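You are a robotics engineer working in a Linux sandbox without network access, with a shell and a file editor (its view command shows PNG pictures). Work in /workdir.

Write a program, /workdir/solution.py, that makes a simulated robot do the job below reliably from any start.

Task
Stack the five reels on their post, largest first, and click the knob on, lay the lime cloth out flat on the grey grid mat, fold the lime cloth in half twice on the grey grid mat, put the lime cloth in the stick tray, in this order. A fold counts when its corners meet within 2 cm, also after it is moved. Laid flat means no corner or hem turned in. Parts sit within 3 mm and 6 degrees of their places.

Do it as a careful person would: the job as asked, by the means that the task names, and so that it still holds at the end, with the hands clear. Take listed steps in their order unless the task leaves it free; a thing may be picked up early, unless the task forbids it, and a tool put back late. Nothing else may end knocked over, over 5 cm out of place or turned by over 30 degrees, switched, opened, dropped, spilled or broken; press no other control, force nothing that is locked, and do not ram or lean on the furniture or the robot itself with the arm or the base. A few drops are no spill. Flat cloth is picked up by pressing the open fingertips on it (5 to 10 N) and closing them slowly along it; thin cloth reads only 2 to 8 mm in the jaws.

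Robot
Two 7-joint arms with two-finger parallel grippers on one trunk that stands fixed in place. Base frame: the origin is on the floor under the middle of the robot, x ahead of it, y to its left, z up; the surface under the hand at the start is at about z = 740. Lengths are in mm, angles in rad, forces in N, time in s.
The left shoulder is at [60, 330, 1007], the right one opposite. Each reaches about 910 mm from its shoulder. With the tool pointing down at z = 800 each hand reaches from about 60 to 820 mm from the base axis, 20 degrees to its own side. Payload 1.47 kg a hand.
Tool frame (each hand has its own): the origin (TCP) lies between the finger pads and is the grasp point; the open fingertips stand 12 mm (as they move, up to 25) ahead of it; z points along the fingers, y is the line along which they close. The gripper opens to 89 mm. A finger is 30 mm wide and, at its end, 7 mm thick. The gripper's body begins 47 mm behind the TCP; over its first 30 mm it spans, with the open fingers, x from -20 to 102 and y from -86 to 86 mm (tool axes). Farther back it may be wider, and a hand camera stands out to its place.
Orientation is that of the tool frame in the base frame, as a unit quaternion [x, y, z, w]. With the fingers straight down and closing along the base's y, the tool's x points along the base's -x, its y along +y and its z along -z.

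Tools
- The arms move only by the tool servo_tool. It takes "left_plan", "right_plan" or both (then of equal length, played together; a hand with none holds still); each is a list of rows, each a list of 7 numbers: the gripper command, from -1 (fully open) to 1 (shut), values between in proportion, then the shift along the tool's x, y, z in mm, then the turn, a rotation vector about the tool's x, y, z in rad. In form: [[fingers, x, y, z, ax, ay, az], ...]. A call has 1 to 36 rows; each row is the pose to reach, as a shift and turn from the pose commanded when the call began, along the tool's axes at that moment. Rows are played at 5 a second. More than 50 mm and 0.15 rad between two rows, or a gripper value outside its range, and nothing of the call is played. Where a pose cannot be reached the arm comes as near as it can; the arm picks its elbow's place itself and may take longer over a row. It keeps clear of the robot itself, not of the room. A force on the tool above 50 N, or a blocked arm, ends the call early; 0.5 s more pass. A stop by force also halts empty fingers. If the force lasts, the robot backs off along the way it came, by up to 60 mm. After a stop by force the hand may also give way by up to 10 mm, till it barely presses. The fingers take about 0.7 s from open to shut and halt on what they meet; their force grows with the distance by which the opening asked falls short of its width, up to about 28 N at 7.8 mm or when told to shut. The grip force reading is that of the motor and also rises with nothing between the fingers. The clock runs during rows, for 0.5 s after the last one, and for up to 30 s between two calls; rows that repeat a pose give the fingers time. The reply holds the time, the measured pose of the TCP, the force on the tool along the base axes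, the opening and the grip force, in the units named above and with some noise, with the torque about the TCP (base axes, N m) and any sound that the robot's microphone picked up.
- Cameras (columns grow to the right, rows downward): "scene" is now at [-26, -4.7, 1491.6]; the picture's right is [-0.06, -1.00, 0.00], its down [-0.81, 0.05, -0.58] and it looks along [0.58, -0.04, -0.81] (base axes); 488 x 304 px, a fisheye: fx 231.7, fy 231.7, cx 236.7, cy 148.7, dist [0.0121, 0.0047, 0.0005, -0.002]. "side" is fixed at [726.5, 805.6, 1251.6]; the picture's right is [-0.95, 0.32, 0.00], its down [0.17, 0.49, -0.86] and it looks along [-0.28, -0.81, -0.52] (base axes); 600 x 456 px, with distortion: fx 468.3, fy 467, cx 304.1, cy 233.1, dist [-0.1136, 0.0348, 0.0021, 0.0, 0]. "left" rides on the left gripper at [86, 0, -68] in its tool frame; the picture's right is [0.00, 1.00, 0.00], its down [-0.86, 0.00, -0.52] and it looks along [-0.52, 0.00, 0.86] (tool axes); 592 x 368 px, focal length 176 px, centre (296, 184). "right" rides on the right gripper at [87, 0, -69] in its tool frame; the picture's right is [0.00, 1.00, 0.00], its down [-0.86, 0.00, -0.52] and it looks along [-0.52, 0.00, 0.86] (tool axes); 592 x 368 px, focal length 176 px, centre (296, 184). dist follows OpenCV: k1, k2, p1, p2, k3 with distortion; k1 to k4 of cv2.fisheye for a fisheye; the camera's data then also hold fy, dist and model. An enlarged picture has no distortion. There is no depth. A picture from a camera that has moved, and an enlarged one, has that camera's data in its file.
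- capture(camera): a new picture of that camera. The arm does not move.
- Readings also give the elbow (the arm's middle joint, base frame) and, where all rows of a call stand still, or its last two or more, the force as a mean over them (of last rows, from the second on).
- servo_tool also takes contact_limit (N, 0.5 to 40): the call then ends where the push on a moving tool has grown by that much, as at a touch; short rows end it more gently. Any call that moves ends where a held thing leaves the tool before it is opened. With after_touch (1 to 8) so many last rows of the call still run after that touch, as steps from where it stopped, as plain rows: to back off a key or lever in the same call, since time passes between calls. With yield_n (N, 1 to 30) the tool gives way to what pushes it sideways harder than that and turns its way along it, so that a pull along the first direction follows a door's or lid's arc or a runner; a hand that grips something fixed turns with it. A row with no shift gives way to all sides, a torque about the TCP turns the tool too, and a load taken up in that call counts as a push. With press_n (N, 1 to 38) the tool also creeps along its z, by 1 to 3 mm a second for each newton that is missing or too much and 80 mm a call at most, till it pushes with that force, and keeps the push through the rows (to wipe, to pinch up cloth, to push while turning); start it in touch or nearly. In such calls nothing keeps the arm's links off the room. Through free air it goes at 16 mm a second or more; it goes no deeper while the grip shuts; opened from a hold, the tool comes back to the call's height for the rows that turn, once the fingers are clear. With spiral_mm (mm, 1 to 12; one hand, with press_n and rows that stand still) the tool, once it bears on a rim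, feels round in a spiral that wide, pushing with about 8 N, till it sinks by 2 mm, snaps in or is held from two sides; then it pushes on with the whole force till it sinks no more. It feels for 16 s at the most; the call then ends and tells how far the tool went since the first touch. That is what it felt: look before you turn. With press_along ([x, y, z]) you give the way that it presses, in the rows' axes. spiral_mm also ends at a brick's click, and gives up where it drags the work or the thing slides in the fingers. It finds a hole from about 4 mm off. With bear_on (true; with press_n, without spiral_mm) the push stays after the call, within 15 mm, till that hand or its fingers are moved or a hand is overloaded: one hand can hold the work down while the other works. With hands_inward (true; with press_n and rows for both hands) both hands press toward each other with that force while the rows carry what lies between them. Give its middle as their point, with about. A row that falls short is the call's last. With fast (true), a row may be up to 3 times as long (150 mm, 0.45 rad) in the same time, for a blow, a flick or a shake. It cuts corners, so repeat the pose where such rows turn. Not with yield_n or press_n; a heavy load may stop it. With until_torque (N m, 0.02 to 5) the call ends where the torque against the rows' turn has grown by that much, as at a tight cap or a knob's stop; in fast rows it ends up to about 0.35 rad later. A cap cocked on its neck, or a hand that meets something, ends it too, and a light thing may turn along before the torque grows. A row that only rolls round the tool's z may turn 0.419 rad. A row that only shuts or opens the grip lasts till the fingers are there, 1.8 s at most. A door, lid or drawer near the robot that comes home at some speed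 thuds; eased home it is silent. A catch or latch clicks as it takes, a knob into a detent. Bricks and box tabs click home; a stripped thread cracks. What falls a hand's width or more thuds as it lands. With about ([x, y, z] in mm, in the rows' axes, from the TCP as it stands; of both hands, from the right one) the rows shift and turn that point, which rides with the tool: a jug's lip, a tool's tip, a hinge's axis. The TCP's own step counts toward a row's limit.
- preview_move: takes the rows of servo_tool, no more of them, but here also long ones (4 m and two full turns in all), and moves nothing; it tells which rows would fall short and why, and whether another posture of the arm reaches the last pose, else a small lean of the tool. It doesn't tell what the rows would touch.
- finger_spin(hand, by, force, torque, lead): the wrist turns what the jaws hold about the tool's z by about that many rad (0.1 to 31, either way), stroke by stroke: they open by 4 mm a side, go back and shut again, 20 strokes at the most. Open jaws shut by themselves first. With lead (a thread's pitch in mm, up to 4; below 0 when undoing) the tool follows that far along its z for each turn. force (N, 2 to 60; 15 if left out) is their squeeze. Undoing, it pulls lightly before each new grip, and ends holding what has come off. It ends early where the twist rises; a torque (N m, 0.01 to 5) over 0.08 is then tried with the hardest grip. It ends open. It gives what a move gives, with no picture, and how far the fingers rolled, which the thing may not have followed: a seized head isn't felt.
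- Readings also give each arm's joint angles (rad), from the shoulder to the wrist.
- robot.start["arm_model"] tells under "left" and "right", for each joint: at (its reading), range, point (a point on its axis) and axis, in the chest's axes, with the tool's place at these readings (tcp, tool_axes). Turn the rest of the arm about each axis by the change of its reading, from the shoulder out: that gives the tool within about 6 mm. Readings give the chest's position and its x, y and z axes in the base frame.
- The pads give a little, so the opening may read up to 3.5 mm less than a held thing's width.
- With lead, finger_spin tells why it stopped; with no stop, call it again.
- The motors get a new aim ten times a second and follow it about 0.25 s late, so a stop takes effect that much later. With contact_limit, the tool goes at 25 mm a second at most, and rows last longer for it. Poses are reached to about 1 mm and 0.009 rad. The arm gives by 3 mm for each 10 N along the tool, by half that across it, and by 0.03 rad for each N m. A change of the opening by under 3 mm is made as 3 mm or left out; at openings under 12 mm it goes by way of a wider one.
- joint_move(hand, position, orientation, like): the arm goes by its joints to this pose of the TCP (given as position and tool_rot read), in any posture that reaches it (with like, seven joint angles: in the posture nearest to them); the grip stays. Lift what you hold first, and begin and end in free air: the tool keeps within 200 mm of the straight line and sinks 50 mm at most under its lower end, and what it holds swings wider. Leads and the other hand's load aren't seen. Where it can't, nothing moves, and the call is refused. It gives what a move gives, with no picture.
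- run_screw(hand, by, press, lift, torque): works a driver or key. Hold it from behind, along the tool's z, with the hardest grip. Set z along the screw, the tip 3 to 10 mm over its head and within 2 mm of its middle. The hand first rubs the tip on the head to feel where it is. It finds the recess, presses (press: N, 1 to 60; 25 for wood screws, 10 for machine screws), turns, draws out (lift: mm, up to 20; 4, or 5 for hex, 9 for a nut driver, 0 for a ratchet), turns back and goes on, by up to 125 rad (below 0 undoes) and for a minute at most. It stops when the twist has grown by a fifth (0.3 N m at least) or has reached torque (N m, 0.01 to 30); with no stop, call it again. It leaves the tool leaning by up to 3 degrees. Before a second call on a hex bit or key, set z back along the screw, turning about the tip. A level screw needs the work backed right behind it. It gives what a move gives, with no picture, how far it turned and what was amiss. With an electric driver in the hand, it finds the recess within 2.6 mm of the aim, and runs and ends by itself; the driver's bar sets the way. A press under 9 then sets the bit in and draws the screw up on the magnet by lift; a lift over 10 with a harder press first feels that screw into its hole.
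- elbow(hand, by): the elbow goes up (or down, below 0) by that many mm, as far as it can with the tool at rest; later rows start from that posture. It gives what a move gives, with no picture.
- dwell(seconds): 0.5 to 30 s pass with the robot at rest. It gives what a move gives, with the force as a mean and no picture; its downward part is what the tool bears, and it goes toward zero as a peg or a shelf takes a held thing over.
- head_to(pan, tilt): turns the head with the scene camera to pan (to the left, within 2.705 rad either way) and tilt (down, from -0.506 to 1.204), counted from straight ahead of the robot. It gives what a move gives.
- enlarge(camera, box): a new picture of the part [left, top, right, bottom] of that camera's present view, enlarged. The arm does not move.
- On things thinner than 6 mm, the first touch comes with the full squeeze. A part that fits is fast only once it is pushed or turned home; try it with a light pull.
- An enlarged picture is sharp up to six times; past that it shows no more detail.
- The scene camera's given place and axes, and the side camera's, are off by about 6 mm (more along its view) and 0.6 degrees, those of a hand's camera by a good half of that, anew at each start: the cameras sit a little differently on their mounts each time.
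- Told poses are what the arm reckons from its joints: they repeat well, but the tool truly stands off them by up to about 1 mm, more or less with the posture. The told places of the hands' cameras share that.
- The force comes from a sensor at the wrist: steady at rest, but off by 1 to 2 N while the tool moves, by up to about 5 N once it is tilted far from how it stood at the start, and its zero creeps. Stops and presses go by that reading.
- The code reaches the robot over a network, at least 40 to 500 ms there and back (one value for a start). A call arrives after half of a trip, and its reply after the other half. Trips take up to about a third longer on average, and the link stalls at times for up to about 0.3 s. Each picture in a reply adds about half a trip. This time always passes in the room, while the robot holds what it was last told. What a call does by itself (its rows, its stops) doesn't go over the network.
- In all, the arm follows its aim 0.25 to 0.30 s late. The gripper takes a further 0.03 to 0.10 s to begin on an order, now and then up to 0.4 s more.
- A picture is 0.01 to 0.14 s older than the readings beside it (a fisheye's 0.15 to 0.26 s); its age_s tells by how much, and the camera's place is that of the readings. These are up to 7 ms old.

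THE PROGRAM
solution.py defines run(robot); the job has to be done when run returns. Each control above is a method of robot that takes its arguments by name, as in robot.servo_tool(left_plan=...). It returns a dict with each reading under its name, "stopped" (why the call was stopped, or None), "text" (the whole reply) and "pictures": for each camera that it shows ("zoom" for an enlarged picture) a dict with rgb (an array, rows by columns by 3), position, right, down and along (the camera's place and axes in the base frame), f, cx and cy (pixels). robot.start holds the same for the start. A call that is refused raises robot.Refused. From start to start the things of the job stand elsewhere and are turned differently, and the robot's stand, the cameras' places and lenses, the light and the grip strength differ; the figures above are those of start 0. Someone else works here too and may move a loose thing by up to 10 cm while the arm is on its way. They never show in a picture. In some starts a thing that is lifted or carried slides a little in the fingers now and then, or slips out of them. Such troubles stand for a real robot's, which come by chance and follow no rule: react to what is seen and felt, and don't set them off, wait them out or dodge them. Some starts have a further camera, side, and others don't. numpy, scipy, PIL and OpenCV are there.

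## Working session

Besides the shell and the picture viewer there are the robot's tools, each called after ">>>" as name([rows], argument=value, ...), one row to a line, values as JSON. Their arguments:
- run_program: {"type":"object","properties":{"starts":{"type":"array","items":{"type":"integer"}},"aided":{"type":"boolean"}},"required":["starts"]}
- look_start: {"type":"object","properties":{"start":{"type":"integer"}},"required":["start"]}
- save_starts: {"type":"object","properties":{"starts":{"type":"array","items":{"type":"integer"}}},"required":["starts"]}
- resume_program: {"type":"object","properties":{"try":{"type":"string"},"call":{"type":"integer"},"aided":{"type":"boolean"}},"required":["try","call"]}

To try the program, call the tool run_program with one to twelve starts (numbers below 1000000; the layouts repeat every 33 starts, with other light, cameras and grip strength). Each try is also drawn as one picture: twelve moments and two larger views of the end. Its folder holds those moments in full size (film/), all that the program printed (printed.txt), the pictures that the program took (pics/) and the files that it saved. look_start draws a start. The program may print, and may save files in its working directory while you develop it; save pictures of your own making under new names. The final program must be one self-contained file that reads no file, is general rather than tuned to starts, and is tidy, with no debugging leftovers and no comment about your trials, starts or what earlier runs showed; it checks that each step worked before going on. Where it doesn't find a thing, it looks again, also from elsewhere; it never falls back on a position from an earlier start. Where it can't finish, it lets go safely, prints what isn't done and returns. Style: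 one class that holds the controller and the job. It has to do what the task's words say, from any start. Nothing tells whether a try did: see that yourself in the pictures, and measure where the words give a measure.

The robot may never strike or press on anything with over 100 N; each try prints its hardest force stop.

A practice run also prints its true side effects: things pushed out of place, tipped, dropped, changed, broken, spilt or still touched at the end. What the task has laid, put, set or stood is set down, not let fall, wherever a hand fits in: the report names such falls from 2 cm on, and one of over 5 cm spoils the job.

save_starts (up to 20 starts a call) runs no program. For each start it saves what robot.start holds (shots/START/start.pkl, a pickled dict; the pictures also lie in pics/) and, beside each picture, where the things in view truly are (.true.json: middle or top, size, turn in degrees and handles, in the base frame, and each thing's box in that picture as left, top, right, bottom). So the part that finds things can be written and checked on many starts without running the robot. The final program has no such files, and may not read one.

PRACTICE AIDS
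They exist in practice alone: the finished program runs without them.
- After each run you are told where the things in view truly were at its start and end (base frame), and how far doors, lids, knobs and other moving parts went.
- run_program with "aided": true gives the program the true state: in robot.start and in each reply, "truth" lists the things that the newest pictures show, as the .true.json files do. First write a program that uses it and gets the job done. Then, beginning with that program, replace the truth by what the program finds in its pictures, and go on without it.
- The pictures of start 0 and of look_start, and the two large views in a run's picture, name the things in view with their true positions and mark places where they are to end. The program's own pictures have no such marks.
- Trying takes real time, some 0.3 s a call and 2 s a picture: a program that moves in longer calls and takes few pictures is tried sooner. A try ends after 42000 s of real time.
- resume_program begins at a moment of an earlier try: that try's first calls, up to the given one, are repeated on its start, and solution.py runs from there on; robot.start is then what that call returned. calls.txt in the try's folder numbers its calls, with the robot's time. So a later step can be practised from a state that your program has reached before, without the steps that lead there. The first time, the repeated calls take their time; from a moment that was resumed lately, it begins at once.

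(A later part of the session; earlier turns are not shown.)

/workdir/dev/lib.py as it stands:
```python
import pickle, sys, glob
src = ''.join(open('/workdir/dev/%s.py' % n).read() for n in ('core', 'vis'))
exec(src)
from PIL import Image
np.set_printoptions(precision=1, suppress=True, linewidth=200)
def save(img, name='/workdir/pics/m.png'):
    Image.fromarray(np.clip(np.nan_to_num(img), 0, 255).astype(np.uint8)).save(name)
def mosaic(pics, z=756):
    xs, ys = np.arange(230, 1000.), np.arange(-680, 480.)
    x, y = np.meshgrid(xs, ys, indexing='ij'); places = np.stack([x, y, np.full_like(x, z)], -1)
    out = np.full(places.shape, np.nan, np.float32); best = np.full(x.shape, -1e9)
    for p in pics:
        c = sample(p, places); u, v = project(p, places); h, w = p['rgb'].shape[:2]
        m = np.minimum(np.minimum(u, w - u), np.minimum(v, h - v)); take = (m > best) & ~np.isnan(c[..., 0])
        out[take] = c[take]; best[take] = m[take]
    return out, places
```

```bash
cd /workdir && cat dev/packs.py; ls; ls -d */101* 2>/dev/null | head -30
```

```text
import sys,glob,json; sys.path.insert(0,'/workdir/dev')
from lib import *
from PIL import Image
def load(f):
    d=json.load(open(f.replace('.png','.json'))); d['rgb']=np.array(Image.open(f).convert('RGB')); d['position']=np.array(d['position'],float); d['axes']=np.array([d['right'],d['down'],d['along']]).T; return d
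def tile(f,z,half=105,sc=1.5,label=''):
    p=load(f); c=onto_plane(p['position'],p['position']+p['axes']@np.array([(p['rgb'].shape[1]/2-p['cx'])/p['f'],(p['rgb'].shape[0]/2-p['cy'])/p['f'],1]),z)
    o=outline_of(*top_view([p],c,300)); col,_=top_view([p],o.centre,half,sc)
    im=np.nan_to_num(col[::-1,::-1]); g=np.median(im[lime(im)],0)[1]
    im=np.ascontiguousarray(np.clip((im-g*.45)*(215/g/.55),0,255).astype(np.uint8)); cv2.putText(im,label,(2,14),0,.5,(255,0,0),2); return im,o
if __name__=='__main__':
    T=[]
    for d in sorted(glob.glob('/workdir/runs/%s_start*'%sys.argv[1])):
        fs=sorted(glob.glob(d+'/pics/*_zoom.png'),key=lambda f:int(f.split('/')[-1].split('_')[0]))
        T+=[tile(fs[-4],746,label=d[-3:])[0],tile(fs[-1],748)[0]]
    while len(T)%4: T.append(T[0]*0)
    R=[np.hstack(T[i:i+4]) for i in range(0,len(T),4)]
    Image.fromarray(np.vstack(R[:3])).save('/workdir/pics/m.png')
    if R[3:]: Image.fromarray(np.vstack(R[3:])).save('/workdir/pics/m2.png')
dev
devonly.py
final.sh
lay.py
mk.sh
mont.py
pics
runs
shots
solution.py
start0
summ.py
tv.sh
runs/101_start312
runs/101_start313
runs/101_start314
runs/101_start315
runs/101_start316
runs/101_start317
runs/101_start318
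runs/101_start320
runs/101_start321
runs/101_start322
runs/101_start323
runs/101_start324
```

View /workdir/pics/m.png

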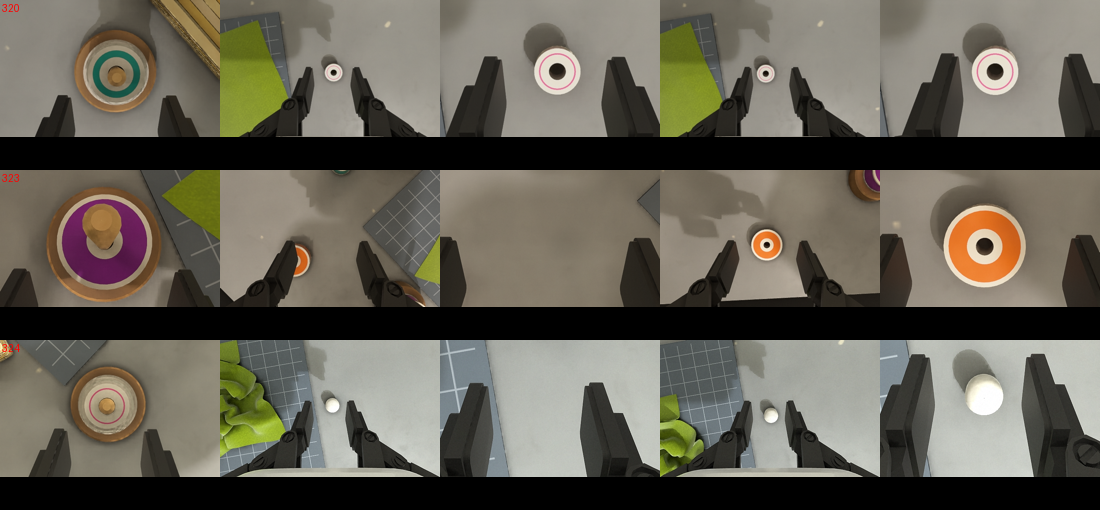

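```bash
cd /workdir && for s in 320 323 324 317 318 321; do echo "== $s"; ls runs/101_start$s; cat runs/101_start$s/printed.txt | head; wc -l runs/101_start$s/calls.txt; done; wc -l solution.py
```

```text
== 320
calls.txt
film
film.png
pics
printed.txt
solution.py
286 runs/101_start320/calls.txt
== 323
calls.txt
film
film.png
pics
printed.txt
solution.py
281 runs/101_start323/calls.txt
== 324
calls.txt
film
film.png
pics
printed.txt
solution.py
301 runs/101_start324/calls.txt
== 317
calls.txt
film
film.png
pics
printed.txt
solution.py
296 runs/101_start317/calls.txt
== 318
calls.txt
film
film.png
pics
printed.txt
solution.py
281 runs/101_start318/calls.txt
== 321
calls.txt
film
film.png
pics
printed.txt
solution.py
283 runs/101_start321/calls.txt
1222 solution.py
```

```bash
cd /workdir && python3 dev/packs.py 101 && ls -la pics/m.png pics/m2.png && sed -n 135,155p runs/101_start320/calls.txt
```

```text
-rw-r--r-- 1 agent agent 1593002 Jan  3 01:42 pics/m.png
-rw-r--r-- 1 agent agent 1576392 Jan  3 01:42 pics/m2.png
135 198.5 s enlarge
136 199.8 s servo_tool
137 201.2 s servo_tool
138 203.2 s joint_move
139 204.9 s servo_tool
140 205.1 s enlarge
141 205.3 s enlarge
142 206.3 s servo_tool
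143 208.4 s servo_tool
144 210.2 s servo_tool
145 212.2 s servo_tool
146 214.1 s joint_move
147 215.4 s servo_tool
148 216.8 s servo_tool
149 220.1 s joint_move
150 221.3 s head_to
151 222.4 s dwell
152 222.6 s capture
153 222.8 s enlarge
154 223.0 s enlarge
155 223.2 s enlarge
```

View /workdir/pics/m.png

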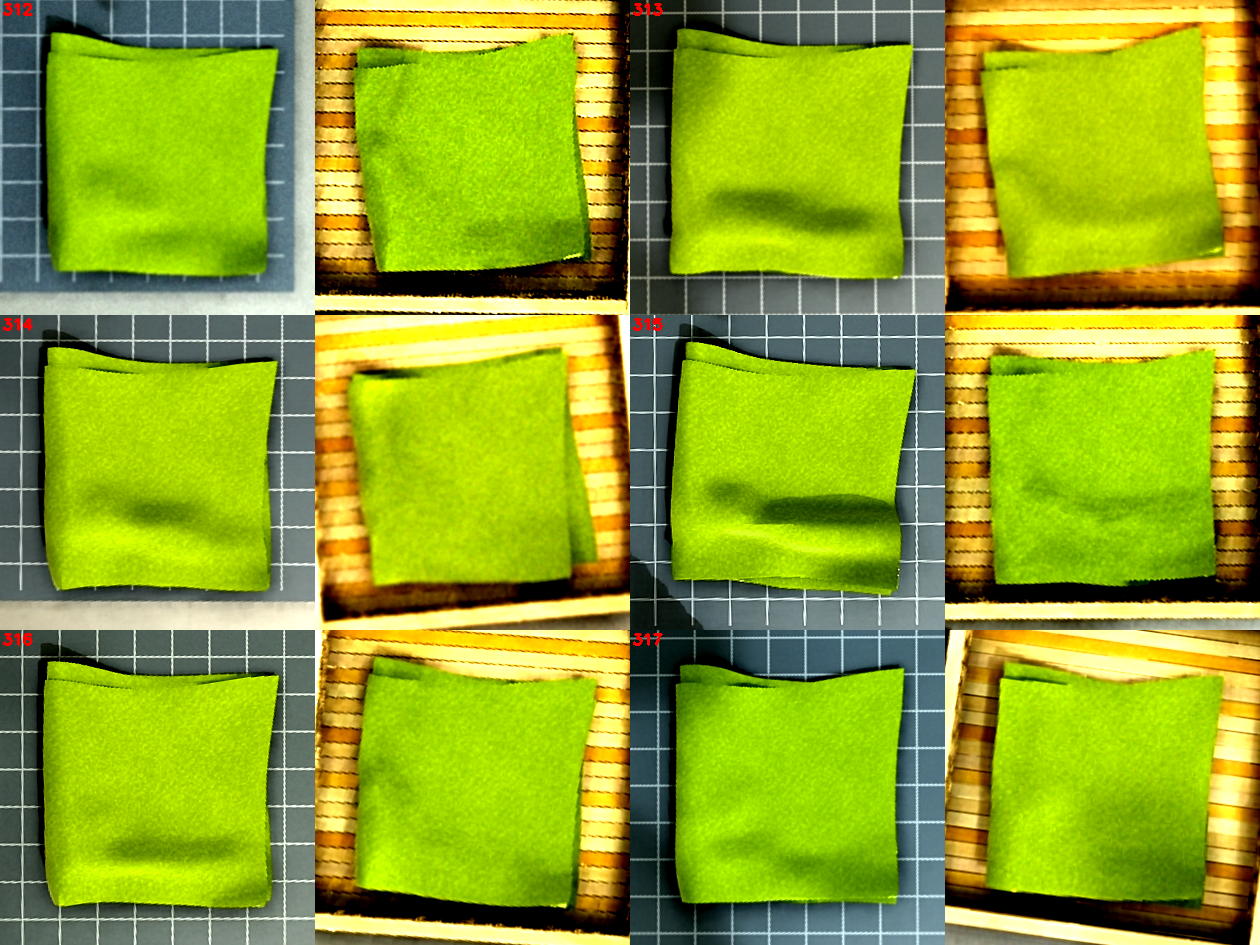

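View /workdir/pics/m2.png

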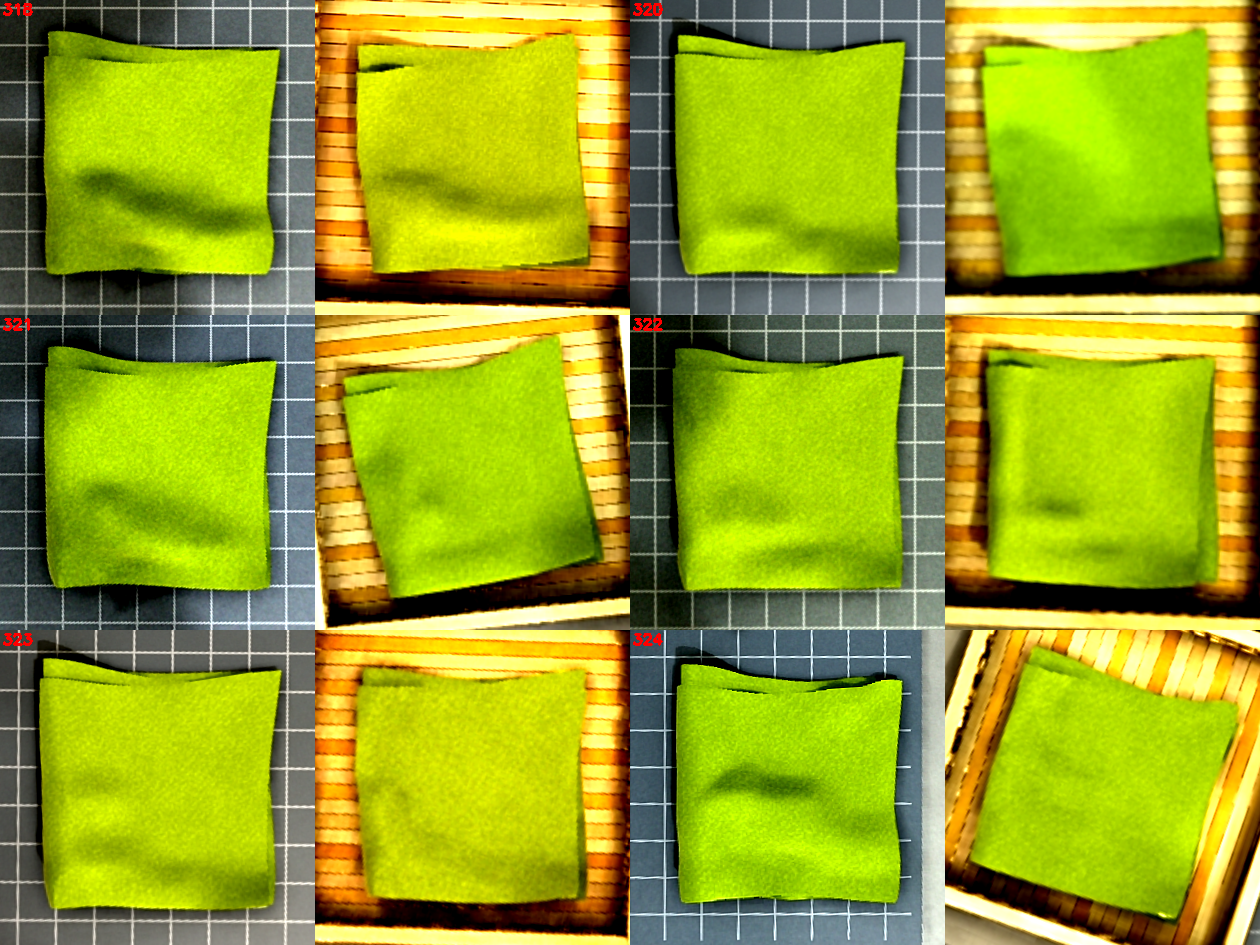

